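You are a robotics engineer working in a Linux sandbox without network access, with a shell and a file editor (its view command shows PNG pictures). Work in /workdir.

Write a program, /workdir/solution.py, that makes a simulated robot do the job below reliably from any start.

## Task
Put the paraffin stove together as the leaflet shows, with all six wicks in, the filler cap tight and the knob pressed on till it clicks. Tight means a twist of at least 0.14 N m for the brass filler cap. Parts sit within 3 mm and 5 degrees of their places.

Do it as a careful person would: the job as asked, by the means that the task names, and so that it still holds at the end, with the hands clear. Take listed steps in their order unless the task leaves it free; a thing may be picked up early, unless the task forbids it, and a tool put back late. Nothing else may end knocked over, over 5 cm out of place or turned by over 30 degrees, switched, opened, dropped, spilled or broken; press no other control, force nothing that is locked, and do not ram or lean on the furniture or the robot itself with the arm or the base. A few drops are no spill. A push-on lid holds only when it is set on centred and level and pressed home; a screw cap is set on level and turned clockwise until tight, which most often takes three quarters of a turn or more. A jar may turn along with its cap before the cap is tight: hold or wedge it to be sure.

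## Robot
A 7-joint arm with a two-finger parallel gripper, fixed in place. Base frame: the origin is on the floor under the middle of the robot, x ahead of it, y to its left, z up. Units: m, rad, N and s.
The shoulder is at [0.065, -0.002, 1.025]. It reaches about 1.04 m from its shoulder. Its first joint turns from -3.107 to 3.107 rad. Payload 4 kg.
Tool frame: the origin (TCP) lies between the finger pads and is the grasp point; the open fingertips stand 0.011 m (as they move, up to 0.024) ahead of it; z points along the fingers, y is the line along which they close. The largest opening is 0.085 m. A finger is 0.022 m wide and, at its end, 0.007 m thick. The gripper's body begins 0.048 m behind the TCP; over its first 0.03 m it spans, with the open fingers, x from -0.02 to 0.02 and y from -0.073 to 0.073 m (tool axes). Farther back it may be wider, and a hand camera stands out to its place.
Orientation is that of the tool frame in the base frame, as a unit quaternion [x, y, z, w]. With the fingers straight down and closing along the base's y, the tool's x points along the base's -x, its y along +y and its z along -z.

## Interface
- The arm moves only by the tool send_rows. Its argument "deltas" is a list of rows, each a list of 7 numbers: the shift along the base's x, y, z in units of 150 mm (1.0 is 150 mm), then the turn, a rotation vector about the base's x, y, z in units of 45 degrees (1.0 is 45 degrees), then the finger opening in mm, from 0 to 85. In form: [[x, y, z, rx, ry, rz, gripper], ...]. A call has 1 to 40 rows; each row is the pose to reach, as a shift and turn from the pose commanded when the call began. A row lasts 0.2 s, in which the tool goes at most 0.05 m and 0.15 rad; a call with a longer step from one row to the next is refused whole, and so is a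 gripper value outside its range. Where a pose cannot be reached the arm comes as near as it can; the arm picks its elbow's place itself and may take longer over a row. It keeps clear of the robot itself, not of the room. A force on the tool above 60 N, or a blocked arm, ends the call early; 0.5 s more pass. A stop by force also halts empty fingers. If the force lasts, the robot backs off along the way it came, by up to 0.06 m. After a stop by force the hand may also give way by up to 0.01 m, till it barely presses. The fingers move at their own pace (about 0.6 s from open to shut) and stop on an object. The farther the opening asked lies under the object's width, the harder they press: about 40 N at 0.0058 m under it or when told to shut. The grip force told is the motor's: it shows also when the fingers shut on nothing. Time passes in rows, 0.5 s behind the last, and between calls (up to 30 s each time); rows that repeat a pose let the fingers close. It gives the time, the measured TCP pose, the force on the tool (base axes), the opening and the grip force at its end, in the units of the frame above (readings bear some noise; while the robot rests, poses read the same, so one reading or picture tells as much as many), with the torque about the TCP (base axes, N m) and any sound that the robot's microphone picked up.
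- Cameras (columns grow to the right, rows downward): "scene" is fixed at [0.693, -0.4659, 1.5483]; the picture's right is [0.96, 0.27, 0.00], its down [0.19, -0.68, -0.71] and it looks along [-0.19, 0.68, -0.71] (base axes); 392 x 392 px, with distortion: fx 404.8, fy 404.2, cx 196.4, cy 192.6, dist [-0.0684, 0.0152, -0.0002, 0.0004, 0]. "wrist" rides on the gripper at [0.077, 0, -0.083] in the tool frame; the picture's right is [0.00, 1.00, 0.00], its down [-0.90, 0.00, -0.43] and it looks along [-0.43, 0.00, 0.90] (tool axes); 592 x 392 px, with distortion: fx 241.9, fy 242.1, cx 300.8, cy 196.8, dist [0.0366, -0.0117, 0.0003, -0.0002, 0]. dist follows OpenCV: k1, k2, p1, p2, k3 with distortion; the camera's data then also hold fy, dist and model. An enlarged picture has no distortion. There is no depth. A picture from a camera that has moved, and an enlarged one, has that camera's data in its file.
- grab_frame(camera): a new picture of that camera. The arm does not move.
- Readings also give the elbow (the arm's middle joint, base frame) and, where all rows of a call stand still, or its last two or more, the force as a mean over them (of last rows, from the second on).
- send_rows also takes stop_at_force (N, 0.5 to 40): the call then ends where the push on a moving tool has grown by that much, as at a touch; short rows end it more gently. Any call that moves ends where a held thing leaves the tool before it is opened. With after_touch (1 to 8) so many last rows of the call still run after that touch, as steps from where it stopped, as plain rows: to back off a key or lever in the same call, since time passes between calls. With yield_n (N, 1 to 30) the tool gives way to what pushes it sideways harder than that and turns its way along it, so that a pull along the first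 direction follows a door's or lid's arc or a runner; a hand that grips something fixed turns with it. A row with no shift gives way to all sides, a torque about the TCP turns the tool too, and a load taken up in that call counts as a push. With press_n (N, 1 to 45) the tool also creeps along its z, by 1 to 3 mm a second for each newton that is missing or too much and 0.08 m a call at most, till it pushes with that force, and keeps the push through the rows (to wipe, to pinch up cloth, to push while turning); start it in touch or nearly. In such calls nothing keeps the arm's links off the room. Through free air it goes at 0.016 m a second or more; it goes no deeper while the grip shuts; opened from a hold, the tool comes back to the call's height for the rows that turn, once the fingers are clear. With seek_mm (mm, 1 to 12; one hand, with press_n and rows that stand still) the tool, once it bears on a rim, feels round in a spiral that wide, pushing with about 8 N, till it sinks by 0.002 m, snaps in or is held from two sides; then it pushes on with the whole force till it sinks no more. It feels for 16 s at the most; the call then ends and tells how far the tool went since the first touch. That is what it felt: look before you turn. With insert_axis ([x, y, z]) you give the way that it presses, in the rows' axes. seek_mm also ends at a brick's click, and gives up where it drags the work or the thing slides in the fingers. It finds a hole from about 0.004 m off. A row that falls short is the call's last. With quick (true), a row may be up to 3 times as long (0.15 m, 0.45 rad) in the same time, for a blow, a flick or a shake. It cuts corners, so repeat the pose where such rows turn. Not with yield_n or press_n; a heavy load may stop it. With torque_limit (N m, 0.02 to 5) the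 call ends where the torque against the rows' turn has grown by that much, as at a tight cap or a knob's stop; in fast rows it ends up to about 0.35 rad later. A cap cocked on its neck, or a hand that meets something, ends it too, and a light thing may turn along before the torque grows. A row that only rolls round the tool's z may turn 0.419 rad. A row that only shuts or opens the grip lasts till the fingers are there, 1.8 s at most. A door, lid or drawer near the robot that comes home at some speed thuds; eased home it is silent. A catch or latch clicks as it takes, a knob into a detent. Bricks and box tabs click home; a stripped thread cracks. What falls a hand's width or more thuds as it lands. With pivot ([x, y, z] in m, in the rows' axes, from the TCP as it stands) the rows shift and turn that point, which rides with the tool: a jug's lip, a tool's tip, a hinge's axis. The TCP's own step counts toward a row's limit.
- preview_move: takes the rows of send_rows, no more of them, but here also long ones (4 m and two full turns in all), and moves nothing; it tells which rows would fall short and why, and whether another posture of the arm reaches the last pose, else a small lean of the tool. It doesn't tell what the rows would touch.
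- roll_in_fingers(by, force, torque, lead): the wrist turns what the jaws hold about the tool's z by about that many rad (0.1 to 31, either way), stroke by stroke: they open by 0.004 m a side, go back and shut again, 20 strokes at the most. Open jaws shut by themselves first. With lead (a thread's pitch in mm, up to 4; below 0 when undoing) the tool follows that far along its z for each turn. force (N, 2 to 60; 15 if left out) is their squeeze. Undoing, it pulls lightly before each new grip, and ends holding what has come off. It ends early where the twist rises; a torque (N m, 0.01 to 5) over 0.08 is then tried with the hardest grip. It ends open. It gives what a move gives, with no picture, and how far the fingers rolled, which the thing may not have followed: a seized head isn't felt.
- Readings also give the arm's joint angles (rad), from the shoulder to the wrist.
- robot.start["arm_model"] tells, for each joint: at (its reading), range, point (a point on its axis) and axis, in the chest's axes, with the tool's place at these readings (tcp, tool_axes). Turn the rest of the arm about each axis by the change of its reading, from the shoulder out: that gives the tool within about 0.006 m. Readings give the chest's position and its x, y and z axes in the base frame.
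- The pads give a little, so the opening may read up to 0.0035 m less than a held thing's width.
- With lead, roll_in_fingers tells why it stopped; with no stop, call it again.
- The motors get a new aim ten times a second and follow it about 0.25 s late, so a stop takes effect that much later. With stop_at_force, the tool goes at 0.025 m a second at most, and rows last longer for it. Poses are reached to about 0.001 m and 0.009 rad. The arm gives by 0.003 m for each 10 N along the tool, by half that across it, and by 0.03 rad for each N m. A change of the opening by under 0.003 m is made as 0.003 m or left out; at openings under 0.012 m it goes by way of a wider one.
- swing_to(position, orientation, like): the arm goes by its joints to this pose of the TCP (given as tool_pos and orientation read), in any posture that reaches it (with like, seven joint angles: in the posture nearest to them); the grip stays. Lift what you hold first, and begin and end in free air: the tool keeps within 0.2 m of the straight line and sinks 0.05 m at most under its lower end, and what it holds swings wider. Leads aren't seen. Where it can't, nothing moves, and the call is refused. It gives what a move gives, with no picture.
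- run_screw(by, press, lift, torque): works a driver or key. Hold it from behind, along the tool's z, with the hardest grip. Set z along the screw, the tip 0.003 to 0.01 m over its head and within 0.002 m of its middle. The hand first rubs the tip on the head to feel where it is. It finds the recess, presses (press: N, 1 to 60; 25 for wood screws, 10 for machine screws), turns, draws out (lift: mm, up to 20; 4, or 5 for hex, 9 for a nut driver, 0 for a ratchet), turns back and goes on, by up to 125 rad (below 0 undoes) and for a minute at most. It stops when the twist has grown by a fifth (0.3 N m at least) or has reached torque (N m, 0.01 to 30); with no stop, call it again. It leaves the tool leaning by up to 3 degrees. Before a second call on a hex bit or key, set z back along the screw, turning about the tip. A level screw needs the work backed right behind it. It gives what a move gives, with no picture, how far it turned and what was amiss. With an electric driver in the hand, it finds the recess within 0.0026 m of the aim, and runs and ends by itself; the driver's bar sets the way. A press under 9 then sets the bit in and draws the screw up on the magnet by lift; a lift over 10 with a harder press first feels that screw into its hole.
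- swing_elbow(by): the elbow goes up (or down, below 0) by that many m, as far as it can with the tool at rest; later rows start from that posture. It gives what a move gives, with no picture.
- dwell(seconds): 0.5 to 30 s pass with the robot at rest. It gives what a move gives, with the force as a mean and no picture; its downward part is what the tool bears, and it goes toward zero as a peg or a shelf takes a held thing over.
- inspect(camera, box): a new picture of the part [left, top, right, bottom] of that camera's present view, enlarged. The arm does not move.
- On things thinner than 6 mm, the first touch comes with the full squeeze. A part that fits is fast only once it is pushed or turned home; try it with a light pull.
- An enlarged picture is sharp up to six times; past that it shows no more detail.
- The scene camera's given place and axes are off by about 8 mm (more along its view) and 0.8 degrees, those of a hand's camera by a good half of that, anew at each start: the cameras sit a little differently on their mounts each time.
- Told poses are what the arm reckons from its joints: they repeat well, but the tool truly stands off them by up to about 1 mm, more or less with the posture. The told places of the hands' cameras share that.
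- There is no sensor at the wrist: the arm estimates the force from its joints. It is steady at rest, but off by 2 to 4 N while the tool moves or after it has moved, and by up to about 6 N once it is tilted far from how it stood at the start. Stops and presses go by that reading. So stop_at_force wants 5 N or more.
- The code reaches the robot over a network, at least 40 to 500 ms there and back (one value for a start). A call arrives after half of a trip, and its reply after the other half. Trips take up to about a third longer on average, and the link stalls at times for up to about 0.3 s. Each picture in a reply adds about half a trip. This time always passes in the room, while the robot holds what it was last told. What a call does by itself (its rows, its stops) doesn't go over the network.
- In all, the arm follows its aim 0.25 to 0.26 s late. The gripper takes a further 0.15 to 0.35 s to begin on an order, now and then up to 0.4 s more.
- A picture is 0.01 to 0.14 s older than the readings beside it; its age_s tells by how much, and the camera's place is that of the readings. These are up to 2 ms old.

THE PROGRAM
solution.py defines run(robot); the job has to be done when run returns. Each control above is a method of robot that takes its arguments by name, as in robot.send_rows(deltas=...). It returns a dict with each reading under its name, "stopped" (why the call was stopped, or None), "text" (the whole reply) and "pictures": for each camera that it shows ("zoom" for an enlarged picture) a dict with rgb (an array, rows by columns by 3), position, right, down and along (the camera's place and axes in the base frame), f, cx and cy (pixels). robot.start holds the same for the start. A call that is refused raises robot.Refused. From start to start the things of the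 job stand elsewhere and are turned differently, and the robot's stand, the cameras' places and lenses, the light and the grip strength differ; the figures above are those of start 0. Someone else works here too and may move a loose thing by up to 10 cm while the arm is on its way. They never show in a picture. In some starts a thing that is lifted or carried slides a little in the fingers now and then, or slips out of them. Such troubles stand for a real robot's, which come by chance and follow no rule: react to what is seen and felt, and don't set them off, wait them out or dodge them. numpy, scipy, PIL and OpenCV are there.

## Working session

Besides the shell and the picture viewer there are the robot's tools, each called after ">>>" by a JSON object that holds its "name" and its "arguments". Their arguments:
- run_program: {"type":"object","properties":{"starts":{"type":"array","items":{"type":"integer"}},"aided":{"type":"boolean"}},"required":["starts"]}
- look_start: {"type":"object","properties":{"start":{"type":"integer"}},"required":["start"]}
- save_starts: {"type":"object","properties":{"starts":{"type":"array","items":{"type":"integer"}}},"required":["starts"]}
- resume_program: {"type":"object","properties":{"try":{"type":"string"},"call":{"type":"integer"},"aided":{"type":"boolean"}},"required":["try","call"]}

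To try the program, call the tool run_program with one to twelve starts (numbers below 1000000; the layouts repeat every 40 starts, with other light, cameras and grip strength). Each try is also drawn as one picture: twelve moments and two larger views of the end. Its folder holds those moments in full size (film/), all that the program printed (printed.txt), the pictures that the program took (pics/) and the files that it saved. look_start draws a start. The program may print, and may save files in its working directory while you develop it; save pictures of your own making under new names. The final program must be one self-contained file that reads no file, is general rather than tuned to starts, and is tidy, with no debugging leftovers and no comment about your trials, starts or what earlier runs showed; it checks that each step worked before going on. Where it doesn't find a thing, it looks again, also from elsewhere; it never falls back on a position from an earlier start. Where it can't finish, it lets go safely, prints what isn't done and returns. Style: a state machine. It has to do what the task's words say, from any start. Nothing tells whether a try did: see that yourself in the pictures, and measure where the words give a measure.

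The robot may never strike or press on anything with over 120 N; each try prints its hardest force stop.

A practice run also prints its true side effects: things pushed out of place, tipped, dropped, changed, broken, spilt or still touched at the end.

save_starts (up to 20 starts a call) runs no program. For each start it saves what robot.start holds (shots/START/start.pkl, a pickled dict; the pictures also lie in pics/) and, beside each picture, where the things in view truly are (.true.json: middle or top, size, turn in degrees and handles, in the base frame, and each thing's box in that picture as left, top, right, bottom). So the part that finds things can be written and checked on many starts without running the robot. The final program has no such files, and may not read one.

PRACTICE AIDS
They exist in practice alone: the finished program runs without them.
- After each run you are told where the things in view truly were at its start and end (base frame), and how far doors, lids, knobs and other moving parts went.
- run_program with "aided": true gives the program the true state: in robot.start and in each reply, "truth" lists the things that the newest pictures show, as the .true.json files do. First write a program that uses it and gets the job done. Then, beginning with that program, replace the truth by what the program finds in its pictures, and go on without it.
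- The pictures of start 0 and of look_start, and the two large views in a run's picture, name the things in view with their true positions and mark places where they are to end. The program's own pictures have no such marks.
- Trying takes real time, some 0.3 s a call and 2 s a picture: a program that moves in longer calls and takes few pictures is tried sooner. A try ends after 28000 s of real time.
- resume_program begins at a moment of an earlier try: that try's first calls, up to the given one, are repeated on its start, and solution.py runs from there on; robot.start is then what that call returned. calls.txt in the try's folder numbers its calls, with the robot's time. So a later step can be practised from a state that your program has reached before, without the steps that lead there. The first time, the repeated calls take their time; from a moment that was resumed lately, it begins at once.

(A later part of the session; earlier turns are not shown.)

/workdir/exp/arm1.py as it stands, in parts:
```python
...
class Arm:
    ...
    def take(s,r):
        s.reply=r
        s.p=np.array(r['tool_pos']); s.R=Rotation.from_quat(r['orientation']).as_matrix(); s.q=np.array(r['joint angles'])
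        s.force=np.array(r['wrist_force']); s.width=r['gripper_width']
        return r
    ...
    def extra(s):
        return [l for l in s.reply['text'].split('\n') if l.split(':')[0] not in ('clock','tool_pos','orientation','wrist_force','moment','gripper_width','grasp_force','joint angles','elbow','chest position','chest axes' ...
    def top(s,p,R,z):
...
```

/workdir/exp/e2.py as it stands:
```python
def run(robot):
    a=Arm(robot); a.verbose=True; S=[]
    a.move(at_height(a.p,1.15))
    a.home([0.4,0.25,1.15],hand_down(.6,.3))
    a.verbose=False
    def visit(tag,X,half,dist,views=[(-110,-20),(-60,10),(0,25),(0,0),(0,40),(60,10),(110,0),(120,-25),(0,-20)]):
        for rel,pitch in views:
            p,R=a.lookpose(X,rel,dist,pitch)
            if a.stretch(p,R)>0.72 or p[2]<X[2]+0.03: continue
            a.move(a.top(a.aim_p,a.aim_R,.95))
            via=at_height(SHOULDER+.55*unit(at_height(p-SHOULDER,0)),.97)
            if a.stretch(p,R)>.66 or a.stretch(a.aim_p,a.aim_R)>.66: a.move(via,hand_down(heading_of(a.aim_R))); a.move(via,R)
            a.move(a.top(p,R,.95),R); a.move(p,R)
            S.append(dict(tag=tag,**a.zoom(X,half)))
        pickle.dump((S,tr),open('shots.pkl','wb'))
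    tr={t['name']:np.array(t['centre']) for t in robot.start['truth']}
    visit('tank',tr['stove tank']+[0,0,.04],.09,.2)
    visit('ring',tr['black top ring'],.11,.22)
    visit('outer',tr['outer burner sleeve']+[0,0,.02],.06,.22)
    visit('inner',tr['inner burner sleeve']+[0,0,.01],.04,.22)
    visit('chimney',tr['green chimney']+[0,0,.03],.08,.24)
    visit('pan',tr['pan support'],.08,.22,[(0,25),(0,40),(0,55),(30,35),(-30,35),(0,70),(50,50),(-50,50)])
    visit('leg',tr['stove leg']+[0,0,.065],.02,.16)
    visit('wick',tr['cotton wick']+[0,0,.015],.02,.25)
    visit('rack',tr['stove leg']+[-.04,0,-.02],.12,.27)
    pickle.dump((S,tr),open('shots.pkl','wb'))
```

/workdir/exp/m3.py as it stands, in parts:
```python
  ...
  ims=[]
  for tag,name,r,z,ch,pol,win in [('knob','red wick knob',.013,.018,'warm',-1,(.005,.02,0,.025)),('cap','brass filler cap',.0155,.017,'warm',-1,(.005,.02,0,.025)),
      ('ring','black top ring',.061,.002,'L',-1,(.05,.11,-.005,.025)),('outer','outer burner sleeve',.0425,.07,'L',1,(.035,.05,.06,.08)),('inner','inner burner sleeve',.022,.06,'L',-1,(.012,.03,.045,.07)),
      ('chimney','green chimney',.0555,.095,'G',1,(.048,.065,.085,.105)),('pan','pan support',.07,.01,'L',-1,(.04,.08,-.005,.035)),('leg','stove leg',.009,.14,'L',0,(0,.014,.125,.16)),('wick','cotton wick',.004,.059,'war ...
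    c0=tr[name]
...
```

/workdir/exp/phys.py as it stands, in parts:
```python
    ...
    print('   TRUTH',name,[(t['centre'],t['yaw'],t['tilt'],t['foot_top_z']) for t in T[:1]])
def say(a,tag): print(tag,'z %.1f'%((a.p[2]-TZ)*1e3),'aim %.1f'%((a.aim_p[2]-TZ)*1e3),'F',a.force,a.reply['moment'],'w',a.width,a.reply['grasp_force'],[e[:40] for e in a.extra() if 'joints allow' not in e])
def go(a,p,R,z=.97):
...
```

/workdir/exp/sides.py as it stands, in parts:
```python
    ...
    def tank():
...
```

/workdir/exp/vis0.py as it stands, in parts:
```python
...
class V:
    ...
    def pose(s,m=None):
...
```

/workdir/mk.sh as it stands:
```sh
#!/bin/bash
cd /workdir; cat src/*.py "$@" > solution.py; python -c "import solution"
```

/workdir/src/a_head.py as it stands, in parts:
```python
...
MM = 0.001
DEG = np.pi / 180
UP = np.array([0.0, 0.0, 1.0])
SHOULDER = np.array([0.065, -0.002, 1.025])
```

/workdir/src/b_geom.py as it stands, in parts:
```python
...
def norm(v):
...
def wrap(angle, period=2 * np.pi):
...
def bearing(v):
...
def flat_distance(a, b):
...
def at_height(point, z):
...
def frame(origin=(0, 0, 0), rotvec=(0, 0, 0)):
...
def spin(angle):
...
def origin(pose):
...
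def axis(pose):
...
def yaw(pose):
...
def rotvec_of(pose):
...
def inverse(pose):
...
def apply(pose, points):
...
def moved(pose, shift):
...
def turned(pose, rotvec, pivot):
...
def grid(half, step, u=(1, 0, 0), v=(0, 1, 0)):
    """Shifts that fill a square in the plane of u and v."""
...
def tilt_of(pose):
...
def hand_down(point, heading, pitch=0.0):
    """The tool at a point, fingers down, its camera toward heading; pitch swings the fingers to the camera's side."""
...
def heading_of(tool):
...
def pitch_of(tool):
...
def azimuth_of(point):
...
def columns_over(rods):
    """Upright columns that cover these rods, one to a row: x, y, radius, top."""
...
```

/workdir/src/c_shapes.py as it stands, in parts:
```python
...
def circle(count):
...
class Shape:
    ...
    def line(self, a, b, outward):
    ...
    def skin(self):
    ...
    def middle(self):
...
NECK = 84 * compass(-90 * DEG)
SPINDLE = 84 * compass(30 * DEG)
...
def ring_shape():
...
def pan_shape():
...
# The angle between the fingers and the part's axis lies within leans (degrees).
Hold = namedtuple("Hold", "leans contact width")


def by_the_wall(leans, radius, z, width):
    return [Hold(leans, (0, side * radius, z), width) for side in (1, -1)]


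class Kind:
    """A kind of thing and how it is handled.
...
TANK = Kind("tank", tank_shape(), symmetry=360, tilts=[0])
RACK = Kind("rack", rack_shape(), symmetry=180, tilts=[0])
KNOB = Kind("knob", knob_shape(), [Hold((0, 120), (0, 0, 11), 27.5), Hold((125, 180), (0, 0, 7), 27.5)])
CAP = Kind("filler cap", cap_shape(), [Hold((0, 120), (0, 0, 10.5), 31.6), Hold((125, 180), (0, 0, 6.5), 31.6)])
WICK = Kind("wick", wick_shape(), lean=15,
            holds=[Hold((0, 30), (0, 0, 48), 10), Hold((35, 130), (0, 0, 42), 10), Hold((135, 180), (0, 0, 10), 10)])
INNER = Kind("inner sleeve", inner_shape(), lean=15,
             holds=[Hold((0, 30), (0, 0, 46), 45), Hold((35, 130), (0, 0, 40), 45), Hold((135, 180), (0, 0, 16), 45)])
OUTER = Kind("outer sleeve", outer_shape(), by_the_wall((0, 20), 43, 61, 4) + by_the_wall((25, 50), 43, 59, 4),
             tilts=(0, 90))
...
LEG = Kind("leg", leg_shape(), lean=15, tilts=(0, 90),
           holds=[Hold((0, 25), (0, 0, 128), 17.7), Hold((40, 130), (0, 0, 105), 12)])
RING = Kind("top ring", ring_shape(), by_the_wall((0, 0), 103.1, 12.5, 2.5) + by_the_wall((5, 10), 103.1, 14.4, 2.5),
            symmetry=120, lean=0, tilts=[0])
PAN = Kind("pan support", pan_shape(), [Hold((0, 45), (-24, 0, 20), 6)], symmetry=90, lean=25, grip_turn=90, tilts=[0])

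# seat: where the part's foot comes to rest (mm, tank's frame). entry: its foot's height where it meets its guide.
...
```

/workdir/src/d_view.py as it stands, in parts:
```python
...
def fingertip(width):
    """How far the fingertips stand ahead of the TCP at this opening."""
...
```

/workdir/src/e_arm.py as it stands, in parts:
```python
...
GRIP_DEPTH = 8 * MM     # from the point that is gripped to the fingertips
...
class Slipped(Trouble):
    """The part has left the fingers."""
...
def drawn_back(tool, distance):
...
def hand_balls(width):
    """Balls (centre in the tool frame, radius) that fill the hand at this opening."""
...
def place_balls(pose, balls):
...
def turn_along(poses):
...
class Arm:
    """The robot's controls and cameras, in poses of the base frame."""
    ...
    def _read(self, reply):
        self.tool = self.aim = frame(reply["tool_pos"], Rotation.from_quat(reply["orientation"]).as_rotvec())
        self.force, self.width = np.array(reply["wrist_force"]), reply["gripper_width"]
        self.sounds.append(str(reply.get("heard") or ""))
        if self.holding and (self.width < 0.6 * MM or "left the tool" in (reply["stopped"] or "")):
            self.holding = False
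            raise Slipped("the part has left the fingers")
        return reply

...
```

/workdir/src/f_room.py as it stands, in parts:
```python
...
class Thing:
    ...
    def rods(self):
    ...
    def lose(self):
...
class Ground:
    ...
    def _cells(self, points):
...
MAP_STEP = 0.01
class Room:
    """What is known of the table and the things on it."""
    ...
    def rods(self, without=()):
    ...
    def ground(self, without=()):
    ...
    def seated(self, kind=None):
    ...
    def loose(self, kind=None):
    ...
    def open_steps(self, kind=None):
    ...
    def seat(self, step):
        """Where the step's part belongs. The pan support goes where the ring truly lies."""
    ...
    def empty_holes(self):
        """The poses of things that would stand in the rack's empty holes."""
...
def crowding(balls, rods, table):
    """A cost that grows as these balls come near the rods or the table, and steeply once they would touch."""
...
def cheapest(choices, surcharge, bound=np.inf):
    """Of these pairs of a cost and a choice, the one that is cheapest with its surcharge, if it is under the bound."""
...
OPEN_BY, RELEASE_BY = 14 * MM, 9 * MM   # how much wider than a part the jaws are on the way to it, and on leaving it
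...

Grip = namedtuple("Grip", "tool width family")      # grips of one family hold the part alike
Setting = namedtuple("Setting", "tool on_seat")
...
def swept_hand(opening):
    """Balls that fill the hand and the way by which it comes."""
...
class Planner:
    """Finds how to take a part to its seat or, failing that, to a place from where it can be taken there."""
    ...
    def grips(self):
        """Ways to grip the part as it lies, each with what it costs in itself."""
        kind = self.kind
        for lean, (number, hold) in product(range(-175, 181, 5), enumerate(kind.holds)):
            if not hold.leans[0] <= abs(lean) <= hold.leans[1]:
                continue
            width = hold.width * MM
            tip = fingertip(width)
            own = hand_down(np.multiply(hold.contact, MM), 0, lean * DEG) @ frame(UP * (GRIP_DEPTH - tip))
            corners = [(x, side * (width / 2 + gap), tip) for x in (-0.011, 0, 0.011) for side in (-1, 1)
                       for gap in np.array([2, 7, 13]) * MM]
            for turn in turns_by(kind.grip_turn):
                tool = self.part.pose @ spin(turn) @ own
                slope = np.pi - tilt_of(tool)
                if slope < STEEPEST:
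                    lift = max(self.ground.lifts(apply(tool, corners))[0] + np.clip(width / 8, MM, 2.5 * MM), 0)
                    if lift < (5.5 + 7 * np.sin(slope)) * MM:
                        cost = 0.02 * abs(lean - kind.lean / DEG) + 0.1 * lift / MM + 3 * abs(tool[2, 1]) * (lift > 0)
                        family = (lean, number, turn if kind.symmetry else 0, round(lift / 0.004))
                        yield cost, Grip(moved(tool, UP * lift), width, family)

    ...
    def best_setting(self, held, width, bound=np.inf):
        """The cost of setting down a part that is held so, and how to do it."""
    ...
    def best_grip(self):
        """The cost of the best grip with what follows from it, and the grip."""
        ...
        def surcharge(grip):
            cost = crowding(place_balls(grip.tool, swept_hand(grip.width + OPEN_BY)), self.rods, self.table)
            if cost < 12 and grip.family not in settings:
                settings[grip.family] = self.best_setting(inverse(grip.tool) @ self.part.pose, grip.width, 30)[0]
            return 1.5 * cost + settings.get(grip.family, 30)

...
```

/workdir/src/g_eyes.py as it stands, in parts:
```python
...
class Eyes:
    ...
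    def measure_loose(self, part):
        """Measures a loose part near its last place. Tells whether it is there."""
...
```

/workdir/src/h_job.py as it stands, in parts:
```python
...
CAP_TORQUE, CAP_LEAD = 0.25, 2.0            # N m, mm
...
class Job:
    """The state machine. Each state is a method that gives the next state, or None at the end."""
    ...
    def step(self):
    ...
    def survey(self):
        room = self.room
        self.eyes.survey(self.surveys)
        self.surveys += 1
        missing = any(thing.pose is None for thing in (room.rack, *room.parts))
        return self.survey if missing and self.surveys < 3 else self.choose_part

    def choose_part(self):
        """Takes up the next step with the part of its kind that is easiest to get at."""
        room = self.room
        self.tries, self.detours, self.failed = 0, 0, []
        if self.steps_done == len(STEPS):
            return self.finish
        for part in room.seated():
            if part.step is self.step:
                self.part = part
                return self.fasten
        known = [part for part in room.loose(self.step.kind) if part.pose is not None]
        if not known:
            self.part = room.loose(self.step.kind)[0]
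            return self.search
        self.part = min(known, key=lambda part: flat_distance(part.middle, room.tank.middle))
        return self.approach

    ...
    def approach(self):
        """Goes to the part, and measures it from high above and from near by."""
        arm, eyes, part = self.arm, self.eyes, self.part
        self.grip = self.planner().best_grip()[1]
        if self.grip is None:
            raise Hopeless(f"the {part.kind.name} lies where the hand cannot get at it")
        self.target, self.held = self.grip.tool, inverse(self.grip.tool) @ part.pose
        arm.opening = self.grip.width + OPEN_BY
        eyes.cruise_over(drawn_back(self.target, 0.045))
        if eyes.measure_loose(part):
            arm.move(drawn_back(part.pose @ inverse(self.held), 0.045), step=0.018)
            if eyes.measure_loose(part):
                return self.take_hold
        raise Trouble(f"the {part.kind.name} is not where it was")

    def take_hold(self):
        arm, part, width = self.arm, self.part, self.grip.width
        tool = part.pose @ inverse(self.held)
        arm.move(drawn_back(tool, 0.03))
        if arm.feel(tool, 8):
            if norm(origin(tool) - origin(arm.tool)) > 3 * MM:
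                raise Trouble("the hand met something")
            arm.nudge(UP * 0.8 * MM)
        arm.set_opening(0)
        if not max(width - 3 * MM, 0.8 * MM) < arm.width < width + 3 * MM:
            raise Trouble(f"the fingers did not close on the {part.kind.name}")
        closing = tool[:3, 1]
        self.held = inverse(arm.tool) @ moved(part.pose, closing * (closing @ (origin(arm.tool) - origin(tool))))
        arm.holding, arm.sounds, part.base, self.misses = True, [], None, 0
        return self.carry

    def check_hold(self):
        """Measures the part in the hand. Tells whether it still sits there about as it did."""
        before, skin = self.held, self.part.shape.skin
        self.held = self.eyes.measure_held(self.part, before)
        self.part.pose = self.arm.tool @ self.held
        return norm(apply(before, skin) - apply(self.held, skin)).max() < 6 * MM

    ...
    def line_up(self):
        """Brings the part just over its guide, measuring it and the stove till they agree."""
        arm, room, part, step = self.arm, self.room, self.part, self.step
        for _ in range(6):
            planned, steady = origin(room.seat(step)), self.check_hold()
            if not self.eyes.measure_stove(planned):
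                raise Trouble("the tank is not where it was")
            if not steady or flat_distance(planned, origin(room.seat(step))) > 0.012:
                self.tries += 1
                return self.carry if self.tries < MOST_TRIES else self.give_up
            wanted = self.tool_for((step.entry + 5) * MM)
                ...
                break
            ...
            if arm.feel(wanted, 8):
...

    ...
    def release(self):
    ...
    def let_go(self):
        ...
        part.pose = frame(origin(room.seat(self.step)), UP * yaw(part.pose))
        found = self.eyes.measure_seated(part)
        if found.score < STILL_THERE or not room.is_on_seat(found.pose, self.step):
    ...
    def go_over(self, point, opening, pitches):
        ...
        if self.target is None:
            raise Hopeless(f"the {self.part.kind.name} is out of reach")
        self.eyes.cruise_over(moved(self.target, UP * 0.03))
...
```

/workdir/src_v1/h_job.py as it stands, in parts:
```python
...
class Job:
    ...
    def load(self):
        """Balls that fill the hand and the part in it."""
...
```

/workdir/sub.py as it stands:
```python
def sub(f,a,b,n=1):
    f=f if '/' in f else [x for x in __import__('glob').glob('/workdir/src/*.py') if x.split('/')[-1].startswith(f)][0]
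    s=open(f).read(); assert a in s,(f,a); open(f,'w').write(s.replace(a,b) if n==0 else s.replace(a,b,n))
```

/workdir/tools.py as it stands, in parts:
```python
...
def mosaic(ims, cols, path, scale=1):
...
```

```bash
cd /workdir; python - <<'E'
from sub import sub
sub('c_','''# drop: from how far over its seat it slides home by itself.
Step = namedtuple("Step", "kind seat entry drop")
STEPS = [
    Step(KNOB, SPINDLE + UP * 89.4, 99, 0),
    Step(CAP, NECK + UP * 92, 100, 0),''','''# drop: from how far over its seat it slides home by itself. sink: how far it goes down when it is made fast.
Step = namedtuple("Step", "kind seat entry drop sink", defaults=(0, 0))
STEPS = [
    Step(KNOB, SPINDLE + UP * 89.4, 99, sink=1.1),
    Step(CAP, NECK + UP * 92, 100, sink=4),''')
sub('c_','85, 21)','85, drop=21)'); sub('c_','85, 14)','85, drop=14)')
for a in ('109, 0)','109, 0)','106, 0)','202, 0)','200, 0)'): sub('c_',a,a[:3]+')')
sub('f_','''        return (norm(origin(pose) - origin(seat)) < 2.6 * MM and''','''        off = origin(pose) - origin(seat)
        off[2] -= np.clip(off[2], -step.sink * MM, 0)
        return (norm(off) < 2.6 * MM and''')
sub('f_','''                found = cheapest(choices, lambda s: crowding(place_balls(s.tool, balls), self.rods, self.table), best[0])
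''','''                found = cheapest(choices, lambda setting: self.crowding(setting.tool, width + RELEASE_BY), best[0])
''')
sub('f_','''        balls, best = swept_hand(width + RELEASE_BY), (bound, None)
''','''        best = (bound, None)
''')
sub('f_','''crowding(place_balls(grip.tool, swept_hand(grip.width + OPEN_BY)), self.rods, self.table)''','self.crowding(grip.tool, grip.width + OPEN_BY)')
sub('f_','''def swept_hand(opening):
    """Balls that fill the hand and the way by which it comes."""
    balls = hand_balls(opening)
    return np.vstack([balls, balls[::2] - (0, 0, 0.03, 0)])


''','')
sub('f_','''    def awkwardness(''','''    def crowding(self, tool, opening):
        """How crowded the hand is at a pose and on the way by which it comes there."""
        balls = hand_balls(opening)
        return crowding(place_balls(tool, np.vstack([balls, balls[::2] - (0, 0, 0.03, 0)])), self.rods, self.table)

    def awkwardness(''')
sub('g_','''        nests = [room.seat(other) for other in room.open_steps(kind)] + room.empty_holes() * (kind in (WICK, LEG))
''','''        nests = [moved(room.seat(other), -UP * sunk * MM) for other in room.open_steps(kind) for sunk in {0, other.sink}]
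        nests += room.empty_holes() if kind in (WICK, LEG) else []
''')
sub('h_','''CAP_TORQUE, CAP_LEAD = 0.25, 2.0            # N m, mm
CAP_HOME, KNOB_HOME = 88 * MM, 88.3 * MM    # how high their feet are once they are fast
MOST_TRIES = 10                             # for one step''','''CAP_TORQUE, CAP_LEAD = 0.25, 2.0    # N m, mm
MOST_TRIES = 10                     # for one step''')
sub('h_','''        part.pose[2, 3] = self.room.table + KNOB_HOME
''','''        part.pose[2, 3] = self.fast_height()
''')
sub('h_','''        part.pose[2, 3] = room.table + CAP_HOME
''','''        part.pose[2, 3] = self.fast_height()
''')
sub('h_','room.table + CAP_HOME + 2.5','self.fast_height() + 2.5')
sub('h_','''        arm, room, part = self.arm, self.room, self.part
        width = CAP''','''        arm, part = self.arm, self.part
        width = CAP''')
sub('h_','''    def go_over(''','''    def fast_height(self):
        return self.room.table + (self.step.seat[2] - self.step.sink) * MM

    def go_over(''')
E
cat > exp/hooks.py <<'E'


# ======== development hooks
import pickle, time, functools, sys
np.set_printoptions(precision=1, suppress=True, linewidth=200)
DEV = dict(job=None, n=0, log=[], photos=[], t0=time.process_time(), clock=0, calls=0, drop=None, drops={}, skip=False, rng=np.random.default_rng(1))
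def _pose_txt(p):
    if p is None: return 'None'
    j = DEV['job']; z = j.room.table
    return '(%.1f %.1f %.1f) tilt %.1f dir %.0f yaw %.1f' % (p[0,3]*1e3, p[1,3]*1e3, (p[2,3]-z)*1e3, tilt_of(p)/DEG, bearing(axis(p))/DEG, yaw(p)/DEG)
def _snap(job):
    r = job.room; T = [r.tank, r.rack, *r.parts]
    return dict(mount=job.arm.mount.offset, table=r.table, opening=job.arm.opening, tool=job.arm.tool, width=job.arm.width, done=job.steps_done, part=T.index(job.part) if job.part in T else None,
        things=[(None if t.pose is None else t.pose.copy(), T.index(t.base) if t.base else None, [s is t.step for s in STEPS].index(True) if t.step else None) for t in T])
def _state(name):
    f = getattr(Job, name)
    @functools.wraps(f)
    def g(self, *a):
        DEV['job'] = self
        print('>>', name, self.step.kind.name if self.steps_done < len(STEPS) else '', 't=%.0f cpu=%.0f call=%d' % (DEV['clock'], time.process_time()-DEV['t0'], DEV['calls']))
        if name in ('choose_part', 'approach'): DEV['log'].append(dict(what=name, snap=_snap(self), call=DEV['calls']))
        return f(self, *a)
    setattr(Job, name, g)
for _n in 'find_tank survey choose_part search approach take_hold carry line_up lower let_go set_down press_knob tighten_cap recover unwind give_up finish'.split(): _state(_n)
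_read0 = Arm._read
def _read(self, r):
    DEV['clock'] = r.get('clock', 0); DEV['q'] = r.get('joint angles')
    extra = [l for l in r.get('text','').split('\n') if l and l.split(':')[0] not in ('clock','tool_pos','orientation','wrist_force','moment','gripper_width','grasp_force','joint angles','elbow','chest position','chest axes','mean force') and 'joints allow' not in l]
    if r.get('stopped') or r.get('heard') or 'out of reach' in r.get('text',''):
        print('   !!', (r.get('stopped') or '').replace('the force on the tool changed by as much as was asked; the commanded pose now lies on the row\'s line, as far along as the tool got','TOUCH'), '|', r.get('heard'), '| F', np.array(r['wrist_force']), 'w %.1f' % (r['gripper_width']*1e3), 'tcp', np.array(r['tool_pos'])*1e3, 'q', np.array(r['joint angles']), [e[:190] for e in extra if not e.startswith(('stopped','heard','stops so'))])
    return _read0(self, r)
Arm._read = _read
_photo0 = Arm.photo
def _photo(self, *a, **k):
    v = _photo0(self, *a, **k); v.n = DEV['n']; DEV['n'] += 1; DEV['photos'].append(dict(tool=v.tool, width=v.width, truth=DEV.get('truth'), clock=DEV['clock'], tag=DEV.get('tag')))
    return v
Arm.photo = _photo
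TN = {'knob':'red wick knob','filler cap':'brass filler cap','wick':'cotton wick','inner sleeve':'inner burner sleeve','outer sleeve':'outer burner sleeve','chimney':'green chimney','leg':'stove leg','top ring':'black top ring','pan support':'pan support','tank':'stove tank'}
def _true(kind, pose):
    T = DEV.get('truth') or []
    T = T.get('things', []) if isinstance(T, dict) else T
    L = [t for t in T if t['name'] == TN[kind.name]]
    if not L or pose is None: return ''
    c = apply(pose, kind.shape.middle)
    t = min(L, key=lambda t: norm(t['centre'] - c))
    return '| T-e %s tilt %s yaw %s' % ((t['centre'] - c) * 1e3, t['tilt'], t['yaw'])
def _keep(name, *results):
    f = globals()[name]
    def g(*a, **k):
        r = f(*a, **k); DEV.setdefault('r_' + name, []).append(r); return r
    globals()[name] = g
_keep('fit'); _keep('settle')
def _eye(name, report):
    f = getattr(Eyes, name)
    def g(self, *a, **k):
        job = DEV['job']; snap = _snap(job); n0 = DEV['n']; DEV['r_fit'] = []; DEV['r_settle'] = []; t0 = time.process_time()
        r = f(self, *a, **k)
        ns = [v.n for v in a[1]] if name == 'locate' else list(range(n0, DEV['n']))
        print('     ', name, 'v', ns, report(self, r, *a))
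        DEV['log'].append(dict(what=name, snap=snap, after=_snap(job), views=ns, args=[x for x in a if isinstance(x, np.ndarray)], result=tuple(r) if isinstance(r, Match) else r, call=DEV['calls']))
        return r
    setattr(Eyes, name, g)
_eye('measure_loose', lambda e, r, p: 'score %.2f %s %s' % (DEV['r_settle'][-1].score, _pose_txt(DEV['r_settle'][-1].pose), _true(p.kind, DEV['r_settle'][-1].pose)))
_eye('measure_stove', lambda e, r, *a: 'scores %s %s %s' % (' '.join('%.2f' % m.score for m in DEV['r_settle']), _pose_txt(e.room.tank.pose), _true(TANK, e.room.tank.pose)))
_eye('measure_held', lambda e, r, p, h: 'steady %.2f/%.0f slid %.2f/%.0f change %s %.1fdeg w %.1f %s' % (DEV['r_fit'][0].score, DEV['r_fit'][0].merit, DEV['r_fit'][1].score, DEV['r_fit'][1].merit, (origin(e.arm.tool @ r) - origin(e.arm.tool @ h)) * 1e3, turn_along([r, h]) / DEG, e.arm.width * 1e3, _true(p.kind, e.arm.tool @ r)))
_eye('measure_seated', lambda e, r, p, *a: 'score %.2f off %s tilt %.1f yaw %.1f %s' % (r.score, (origin(r.pose) - origin(e.room.seat(DEV['job'].step))) * 1e3, tilt_of(r.pose) / DEG, wrap(yaw(r.pose) - yaw(e.room.tank.pose), p.kind.symmetry or 1e-3) / DEG, _true(p.kind, r.pose)))
_eye('locate', lambda e, r, p, *a: 'LOCATE %s score %.2f size %.0f %s %s' % (p.kind.name, r.score, r.size, _pose_txt(r.pose), _true(p.kind, r.pose)))
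def _tool_txt(t): return 'rel %.0f pitch %.0f roll %.0f' % (wrap(heading_of(t)-azimuth_of(origin(t)))/DEG, pitch_of(t)/DEG, np.arcsin(t[2,1])/DEG)
_bg0 = Planner.best_grip
def _bg(self):
    c, g = _bg0(self)
    if g is not None: print('      grip cost %.2f' % c, g.family, _tool_txt(g.tool), 'crowd %.1f' % self.crowding(g.tool, g.width + OPEN_BY), _pose_txt(self.part.pose))
    return c, g
Planner.best_grip = _bg
_bs0 = Planner.best_setting
def _bs(self, held, width, bound=np.inf):
    c, s = _bs0(self, held, width, bound)
    if s is not None and np.isinf(bound): print('      setting cost %.2f' % c, 'seat' if s.on_seat else 'ASIDE', _tool_txt(s.tool), _pose_txt(s.tool @ held))
    return c, s
Planner.best_setting = _bs
_route0 = route
def route(start, goal, balls, columns, table, spacing, ground=None):
    way = _route0(start, goal, balls, columns, table, spacing, ground)
    job = DEV['job']
    if ground:
        DEV['log'].append(dict(what='route', snap=_snap(job), way=np.array(way), load=balls[-1], goal=goal))
        key = job.steps_done
        if DEV['drops'].get(key, 0) > 0:
            pts = [origin(start) + UP * h for h in np.arange(0, way[0][2,3] - start[2,3], .016)] + [origin(p) for p in way]
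            pts = [p for p in pts if p[2] > start[2,3] + 0.05] or pts[-1:]
            DEV['drop'] = pts[DEV['rng'].integers(len(pts))]
    return way
_send0 = Arm._send
def _send(self, poses, **o):
    if DEV['drop'] is not None and self.holding:
        hit = [k for k, p in enumerate(poses) if norm(origin(p) - DEV['drop']) < 0.016]
        if hit:
            k = max(hit[0] - 1, 0); poses = (poses + poses[-1:] * 3)[:k + 4][:40]; DEV['drop'] = None; DEV['drops'][DEV['job'].steps_done] -= 1
            rows = [[*(origin(p) - origin(self.aim)) / 0.15, *rotvec_of(p @ inverse(self.aim)) / (np.pi / 4), 0 if i < k else min(self.width * 1e3 + 14, 85)] for i, p in enumerate(poses)]
            self.holding = False; self._read(self.robot.send_rows(deltas=np.array(rows).tolist())); self._read(self.robot.dwell(seconds=.6)); self.opening = self.width
            print('   DROPPED on purpose at', origin(self.tool) * 1e3); raise Slipped('dropped on purpose')
    return _send0(self, poses, **o)
Arm._send = _send
class _Counter:
    def __init__(s, r): s._r = r
    def __getattr__(s, n):
        a = getattr(s._r, n)
        if n in ('Refused', 'start'): return a
        def f(**k):
            DEV['calls'] += 1
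            r = a(**k)
            if r.get('truth') is not None: DEV['truth'] = r['truth']
            return r
        return f
_give0 = Job.give_up
def _give(self):
    if not DEV['skip'] or self.part is None: return _give0(self)
    print('SKIPPING', self.step.kind.name); _give0(self)
    if self.arm.holding: self.release()
    self.part.lose(); self.part.kind = RACK; self.steps_done += 1
    return self.choose_part
Job.give_up = _give
def run(robot):
    try:
        job = Job(_Counter(robot)); DEV['job'] = job
        DEV['rng'] = np.random.default_rng(int(abs(robot.start['tool_pos'][0]) * 1e6) + DEV.get('seed', 0))
        job.run()
    except Exception:
        import traceback; traceback.print_exc(file=sys.stdout); print('CRASH')
    finally:
        r = job.room
        pickle.dump(dict(log=DEV['log'], photos=DEV['photos'], clutter=r.clutter, free=r.free, map_points=r.map_points, cam=job.arm.camera_in_tool), open('log.pkl', 'wb'))
        print(' ' * 3000)
E
./mk.sh exp/hooks.py; python - <<'E'
import pickle,glob
s=pickle.load(open('/workdir/runs/017_start9/state_0031.pkl','rb')); print(s.keys(), [t[0] is not None for t in s['things']])
print(sorted(glob.glob('/workdir/runs/01[6-8]*/state_00[23]*')))
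E
```

```text
dict_keys(['mount', 'table', 'clutter', 'bare', 'opening', 'things']) [True, True, True, True, True, True, True, True, True, True, True, True, True, True, True, True, True, True]
['/workdir/runs/016_start2/state_0031.pkl', '/workdir/runs/016_start3/state_0031.pkl', '/workdir/runs/016_start9/state_0031.pkl', '/workdir/runs/017_start0/state_0031.pkl', '/workdir/runs/017_start2/state_0031.pkl', '/workdir/runs/017_start3/state_0031.pkl', '/workdir/runs/017_start9/state_0031.pkl']
```

```bash
cd /workdir; cat > t10.py <<'E'
from dev import *
def old_room(f):
    s=pickle.load(open(f,'rb')); r=Room(); r.table=s['table']; r.clutter=s['clutter']; T=[r.tank,r.rack,*r.parts]
    for t,(p,b,st) in zip(T,s['things']): t.pose=p; t.base=T[b] if b is not None else None
    r.map_points=grid(0.7,MAP_STEP)+at_height(origin(r.tank.pose),r.table); free=np.zeros((141,141),bool)
    c=np.round((s['bare'][:,:2]-r.map_points[0,:2])/.01).astype(int).clip(0,140); free[c[:,0],c[:,1]]=True
    col=columns_over(r.rods()); free|=((norm(r.map_points[:,None,:2]-col[:,:2])-1.25*col[:,2]).min(1)<.022).reshape(141,141)
    r.free=ndimage.binary_closing(free,np.ones((3,3))); return r
def tt(t): return 'rel %4.0f pitch %3.0f roll %3.0f' % (wrap(heading_of(t)-azimuth_of(origin(t)))/DEG, pitch_of(t)/DEG, np.arcsin(t[2,1])/DEG)
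def picture(room):
    g=room.ground(); im=np.zeros(g.heights.shape+(3,),np.uint8); im[g.on_table]=90; im[...,2]=np.clip(g.clearances*2000,0,255); h=(g.heights-room.table); m=h>.001; im[m]=np.c_[h[m]*0,80+h[m]*1100,h[m]*0].clip(0,255)
    for c in room.clutter: cv2.circle(im,tuple(int(a) for a in g._cells(c[:3])[::-1]),1,(int(100+c[6]*500),0,0),-1)
    return g,im
if __name__=='__main__':
  ims=[]
  for run in ('017_start0','017_start2','017_start3','017_start9'):
    room=old_room(f'runs/{run}/state_0031.pkl'); g,im=picture(room); print(run)
    for step in STEPS:
        part=min(room.loose(step.kind),key=lambda p:flat_distance(p.middle,room.tank.middle)); t0=time.time()
        pl=Planner(room,part,step,[],0); t1=time.time(); c,gr=pl.best_grip(); t2=time.time()
        held=inverse(gr.tool)@part.pose; c2,se=pl.best_setting(held,gr.width)
        load=apply(held,np.vstack([part.shape.skin,part.shape.middle])); balls=np.vstack([hand_balls(gr.width),np.c_[load,np.full(len(load),2*MM)]])
        top=max(t.skin[:,2].max() for t in (room.tank,*room.seated()))+.004
        way=route(gr.tool,se.tool,balls,np.vstack([columns_over(pl.rods),[*room.tank.middle[:2],.16,top]]),room.table,.016,pl.ground); t3=time.time()
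        if run in('017_start0','017_start9'): print('%-12s %5.2f'%(step.kind.name,c),gr.family[0],tt(gr.tool),'->',se.on_seat,'%.2f'%c2,tt(se.tool),'foot z %.0f..%.0f'%tuple(((w@held)[2,3]-room.table)*1e3 for w in (way[0],way[-1])),'tilt %.0f'%(max(tilt_of(w@held) for w in way)/DEG),'t %.1f %.1f %.1f'%(t1-t0,t2-t1,t3-t2))
        for w in way:
            p=w@held; cv2.circle(im,tuple(int(a) for a in g._cells(origin(p))[::-1]),1,(255,int(np.clip(255-(p[2,3]-room.table-.035)*3000,0,255)),255),-1)
        part.pose=room.seat(step); part.step=step; part.base=room.tank
    ims.append(im[80:480,80:480])
  mosaic(ims,2,'tmp/show.png',1.5)
E
python t10.py
```

```text
017_start0
knob          0.30 10 rel   -9 pitch  10 roll   0 -> True 0.05 rel   -4 pitch  10 roll   0 foot z 118..118 tilt 0 t 0.0 0.1 0.1
filler cap    0.62 20 rel    2 pitch  20 roll   0 -> True 0.07 rel    7 pitch  20 roll   0 foot z 37..125 tilt 0 t 0.0 0.2 0.8
wick          0.76 15 rel  -40 pitch  15 roll   0 -> True 0.40 rel    7 pitch  15 roll   0 foot z 52..127 tilt 0 t 0.0 0.4 0.6
wick          0.91 10 rel    1 pitch  10 roll   0 -> True 0.50 rel  -11 pitch  10 roll   0 foot z 37..127 tilt 0 t 0.0 0.6 0.6
wick          0.61 15 rel   12 pitch  15 roll   0 -> True 0.43 rel   -6 pitch  15 roll   0 foot z 37..127 tilt 0 t 0.0 0.4 0.7
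wick          0.49 15 rel    7 pitch  15 roll   0 -> True 0.42 rel    3 pitch  15 roll   0 foot z 37..127 tilt 0 t 0.0 0.4 0.7
wick          0.62 5 rel    5 pitch   5 roll   0 -> True 0.39 rel   -7 pitch   5 roll   0 foot z 37..127 tilt 0 t 0.0 0.5 0.8
wick          0.53 15 rel    3 pitch  15 roll   0 -> True 0.49 rel  -11 pitch  15 roll   0 foot z 37..127 tilt 0 t 0.0 0.4 0.7
inner sleeve  0.17 10 rel   -5 pitch  10 roll   0 -> True 0.04 rel    6 pitch  10 roll   0 foot z 127..127 tilt 0 t 0.0 0.2 0.3
outer sleeve  1.54 10 rel   -3 pitch  10 roll   0 -> True 1.52 rel    2 pitch  10 roll   0 foot z 139..163 tilt 0 t 0.0 1.3 0.5
chimney       0.50 5 rel    2 pitch   5 roll   0 -> True 0.39 rel    0 pitch   5 roll   0 foot z 173..173 tilt 0 t 0.1 0.5 0.7
leg           0.50 20 rel   22 pitch  20 roll   0 -> True 0.20 rel  -10 pitch  20 roll   0 foot z 37..198 tilt 0 t 0.0 0.3 0.7
leg           0.48 15 rel   17 pitch  15 roll   0 -> True 0.34 rel  -46 pitch  15 roll   0 foot z 37..220 tilt 0 t 0.0 0.3 0.9
leg           0.42 15 rel   -2 pitch  15 roll   0 -> True 0.41 rel   58 pitch  15 roll   0 foot z 37..220 tilt 0 t 0.0 0.3 0.9
top ring      0.66 10 rel  -21 pitch  10 roll   0 -> True 0.00 rel    0 pitch  10 roll   0 foot z 166..220 tilt 4 t 0.0 0.1 1.2
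pan support   0.18 25 rel  -11 pitch  25 roll   0 -> True 0.06 rel    6 pitch  25 roll   0 foot z 37..225 tilt 0 t 0.0 0.0 1.9
017_start2Traceback (most recent call last):
  File "/workdir/t10.py", line 21, in <module>
    held=inverse(gr.tool)@part.pose; c2,se=pl.best_setting(held,gr.width)
                 ^^^^^^^
AttributeError: 'NoneType' object has no attribute 'tool'
```

View /workdir/tmp/show.png

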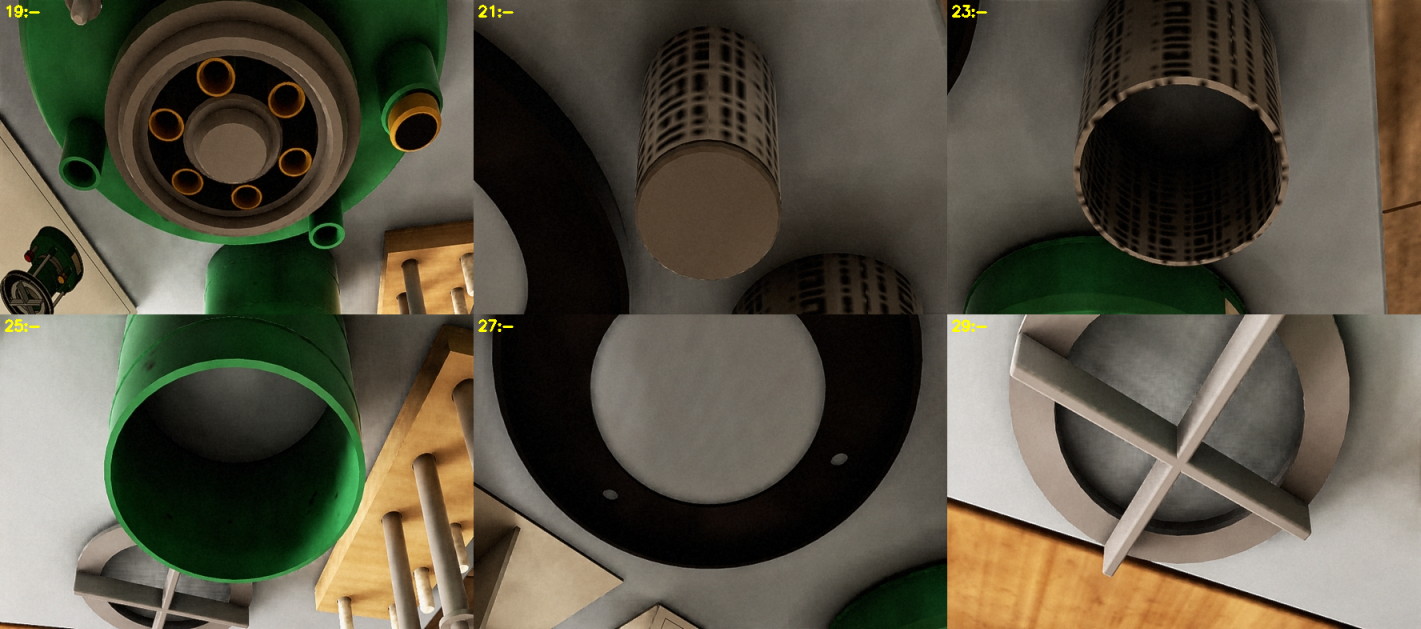

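```bash
cd /workdir; cat > t11.py <<'E'
from t10 import *
room=old_room('runs/017_start2/state_0031.pkl')
for part in room.parts:
    step=[s for s in STEPS if s.kind is part.kind][0]
    pl=Planner(room,part,step,[],0); c,g=pl.best_grip(); G=list(pl.grips())
    print(part.kind.name,(inverse(room.rack.pose)@part.pose)[:3,3]*1e3,'%.2f'%c,len(G),g and tt(g.tool), '%.2f'%flat_distance(part.middle,SHOULDER))
E
python t11.py
```

```text
knob [-729.15   47.54   -0.04] 0.86 552 rel   30 pitch  20 roll   0 0.71
filler cap [-632.68   39.08   -0.04] 0.27 552 rel   -7 pitch   0 roll   0 0.65
wick [ 0.69 21.47  5.  ] 0.47 552 rel    6 pitch  15 roll   0 0.59
wick [-42.71  21.31   5.  ] 0.74 552 rel   10 pitch  15 roll   0 0.57
wick [-84.61  21.47   5.  ] 0.77 552 rel   14 pitch  15 roll   0 0.56
wick [43.01 21.43  5.  ] 0.42 552 rel    2 pitch  15 roll   0 0.61
wick [86.25 21.65  5.  ] 0.40 552 rel   -1 pitch  15 roll   0 0.63
wick [ 84.7  -23.24   5.  ] 0.61 552 rel  -29 pitch  15 roll   0 0.67
inner sleeve [-557.97   24.84   -0.04] 0.23 552 rel  -14 pitch  10 roll   0 0.62
outer sleeve [-461.46    2.78   -0.04] 0.03 1008 rel    3 pitch  10 roll   0 0.60
chimney [-103.71 -179.05   -0.04] 0.11 1008 rel    1 pitch  15 roll   0 0.75
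leg [-83.43 -22.67   5.  ] 0.42 456 rel   15 pitch  25 roll   0 0.60
leg [-41.4  -22.52   5.  ] 0.69 456 rel   57 pitch  25 roll   0 0.62
leg [  0.39 -22.4    5.  ] 0.66 456 rel   53 pitch  25 roll   0 0.63
top ring [-634.84 -137.63   -0.04] 1.11 240 rel   49 pitch  10 roll   0 0.80
pan support [  69.8  -279.46   -0.04] 30.00 76 None 0.90
```

```bash
cd /workdir; python - <<'E'
from sub import sub
sub('c_','''Hold = namedtuple("Hold", "leans contact width")


def by_the_wall(leans, radius, z, width):
    return [Hold(leans, (0, side * radius, z), width) for side in (1, -1)]
''','''# The hand may come slewed (a rotation vector in degrees) where the closing jaws turn the part into line.
Hold = namedtuple("Hold", "leans contact width slew cost", defaults=((0, 0, 0), 0))


def by_the_wall(leans, radius, z, width, cant=0):
    return [Hold(leans, (0, side * radius, z), width, (-side * cant, 0, 0), 0.3 * cant) for side in (1, -1)]
''')
sub('c_','''RING = Kind("top ring", ring_shape(), by_the_wall((0, 0), 103.1, 12.5, 2.5) + by_the_wall((5, 10), 103.1, 14.4, 2.5),
            symmetry=120, lean=0, tilts=[0])
PAN = Kind("pan support", pan_shape(), [Hold((0, 45), (-24, 0, 20), 6)], symmetry=90, lean=25, grip_turn=90, tilts=[0])
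''','''RING = Kind("top ring", ring_shape(), symmetry=120, lean=0, tilts=[0],
            holds=[*by_the_wall((5, 10), 103.1, 14.4, 2.5),
                   *(hold for cant in (0, 8, 16) for hold in by_the_wall((0, 0), 103.1, 12.5, 2.5, cant))])
PAN = Kind("pan support", pan_shape(), symmetry=90, lean=25, grip_turn=90, tilts=[0],
           holds=[Hold((0, 50), (-out, 0, 20), 6, (0, 0, slew), 0.1 * abs(slew) + 0.03 * (out - 24))
                  for out in (24, 36) for slew in (0, -12, 12, -22, 22)])
''')
sub('f_','''Grip = namedtuple("Grip", "tool width family")      # grips of one family hold the part alike''','''# held: the part's pose in the tool's frame once the jaws are shut. Grips of one family hold the part alike.
Grip = namedtuple("Grip", "tool held width family")''')
sub('f_','''            width = hold.width * MM
            tip = fingertip(width)
            own = hand_down(np.multiply(hold.contact, MM), 0, lean * DEG) @ frame(UP * (GRIP_DEPTH - tip))
''','''            width, contact = hold.width * MM, np.multiply(hold.contact, MM)
            tip, slew = fingertip(width), turned(np.eye(4), np.multiply(hold.slew, DEG), contact)
            own = hand_down(contact, 0, lean * DEG) @ frame(UP * (GRIP_DEPTH - tip))
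''')
sub('f_','''                tool = self.part.pose @ spin(turn) @ own
''','''                tool = self.part.pose @ spin(turn) @ slew @ own
''')
sub('f_','''                        cost = 0.02 * abs(lean - kind.lean / DEG) + 0.1 * lift / MM + 3 * abs(tool[2, 1]) * (lift > 0)
                        family = (lean, number, turn if kind.symmetry else 0, round(lift / 0.004))
                        yield cost, Grip(moved(tool, UP * lift), width, family)''','''                        cost = hold.cost + 0.02 * abs(lean - kind.lean / DEG) + 0.1 * lift / MM
                        held = moved(inverse(spin(turn) @ own), -tool[2, :3] * lift)
                        family = (lean, number, turn if kind.symmetry else 0, round(lift / 0.004))
                        yield cost + 3 * abs(tool[2, 1]) * (lift > 0), Grip(moved(tool, UP * lift), held, width, family)''')
sub('f_','self.best_setting(inverse(grip.tool) @ self.part.pose, grip.width, 30)','self.best_setting(grip.held, grip.width, 30)')
sub('h_','''        self.target, self.held = self.grip.tool, inverse(self.grip.tool) @ part.pose
''','''        self.target, on_part = self.grip.tool, inverse(part.pose) @ self.grip.tool
''')
sub('h_','''drawn_back(part.pose @ inverse(self.held), 0.045), step=0.018)
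            if eyes.measure_loose(part):
''','''drawn_back(part.pose @ on_part, 0.045), step=0.018)
            if eyes.measure_loose(part):
                self.target = part.pose @ on_part
''')
sub('h_','''        arm, part, width = self.arm, self.part, self.grip.width
        tool = part.pose @ inverse(self.held)
''','''        arm, part, tool, width = self.arm, self.part, self.target, self.grip.width
''')
sub('h_','''        closing = tool[:3, 1]
        self.held = inverse(arm.tool) @ moved(part.pose, closing * (closing @ (origin(arm.tool) - origin(tool))))
''','''        self.held = moved(inverse(arm.tool) @ tool, origin(inverse(arm.tool) @ tool) * (0, -1, 0)) @ self.grip.held
''')
sub('/workdir/t10.py','held=inverse(gr.tool)@part.pose;','held=gr.held;')
sub('/workdir/t10.py',"if run in('017_start0','017_start9')","if c>1.7 or step.kind in (RING,PAN)")
E
python t10.py
```

```text
017_start0
top ring      0.66 10 rel  -21 pitch  10 roll   0 -> True 0.00 rel    0 pitch  10 roll   0 foot z 166..220 tilt 4 t 0.1 0.2 1.6
pan support   0.18 25 rel  -11 pitch  25 roll   0 -> True 0.06 rel    6 pitch  25 roll   0 foot z 37..225 tilt 0 t 0.1 0.2 2.4
017_start2
top ring      1.34 10 rel   66 pitch  10 roll   0 -> True 0.27 rel   44 pitch  10 roll   0 foot z 141..220 tilt 0 t 0.1 0.1 1.3
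pan support   3.81 35 rel  -23 pitch  35 roll   0 -> True 0.20 rel    6 pitch  35 roll   0 foot z 37..225 tilt 0 t 0.1 0.2 2.5
017_start3
top ring      0.05 0 rel   -3 pitch   0 roll   0 -> True 0.04 rel    8 pitch   0 roll  -0 foot z 196..220 tilt 0 t 0.0 0.1 1.3
pan support   0.37 25 rel   27 pitch  25 roll   0 -> True 0.06 rel   -5 pitch  25 roll  -0 foot z 37..225 tilt 0 t 0.0 0.2 2.1
017_start9
top ring      0.19 0 rel   23 pitch   0 roll   0 -> True 0.02 rel   -4 pitch   0 roll  -0 foot z 200..220 tilt 0 t 0.0 0.1 1.1
pan support   0.90 30 rel  -36 pitch  30 roll   0 -> True 0.09 rel    6 pitch  30 roll  -0 foot z 37..225 tilt 0 t 0.0 0.2 2.6
```

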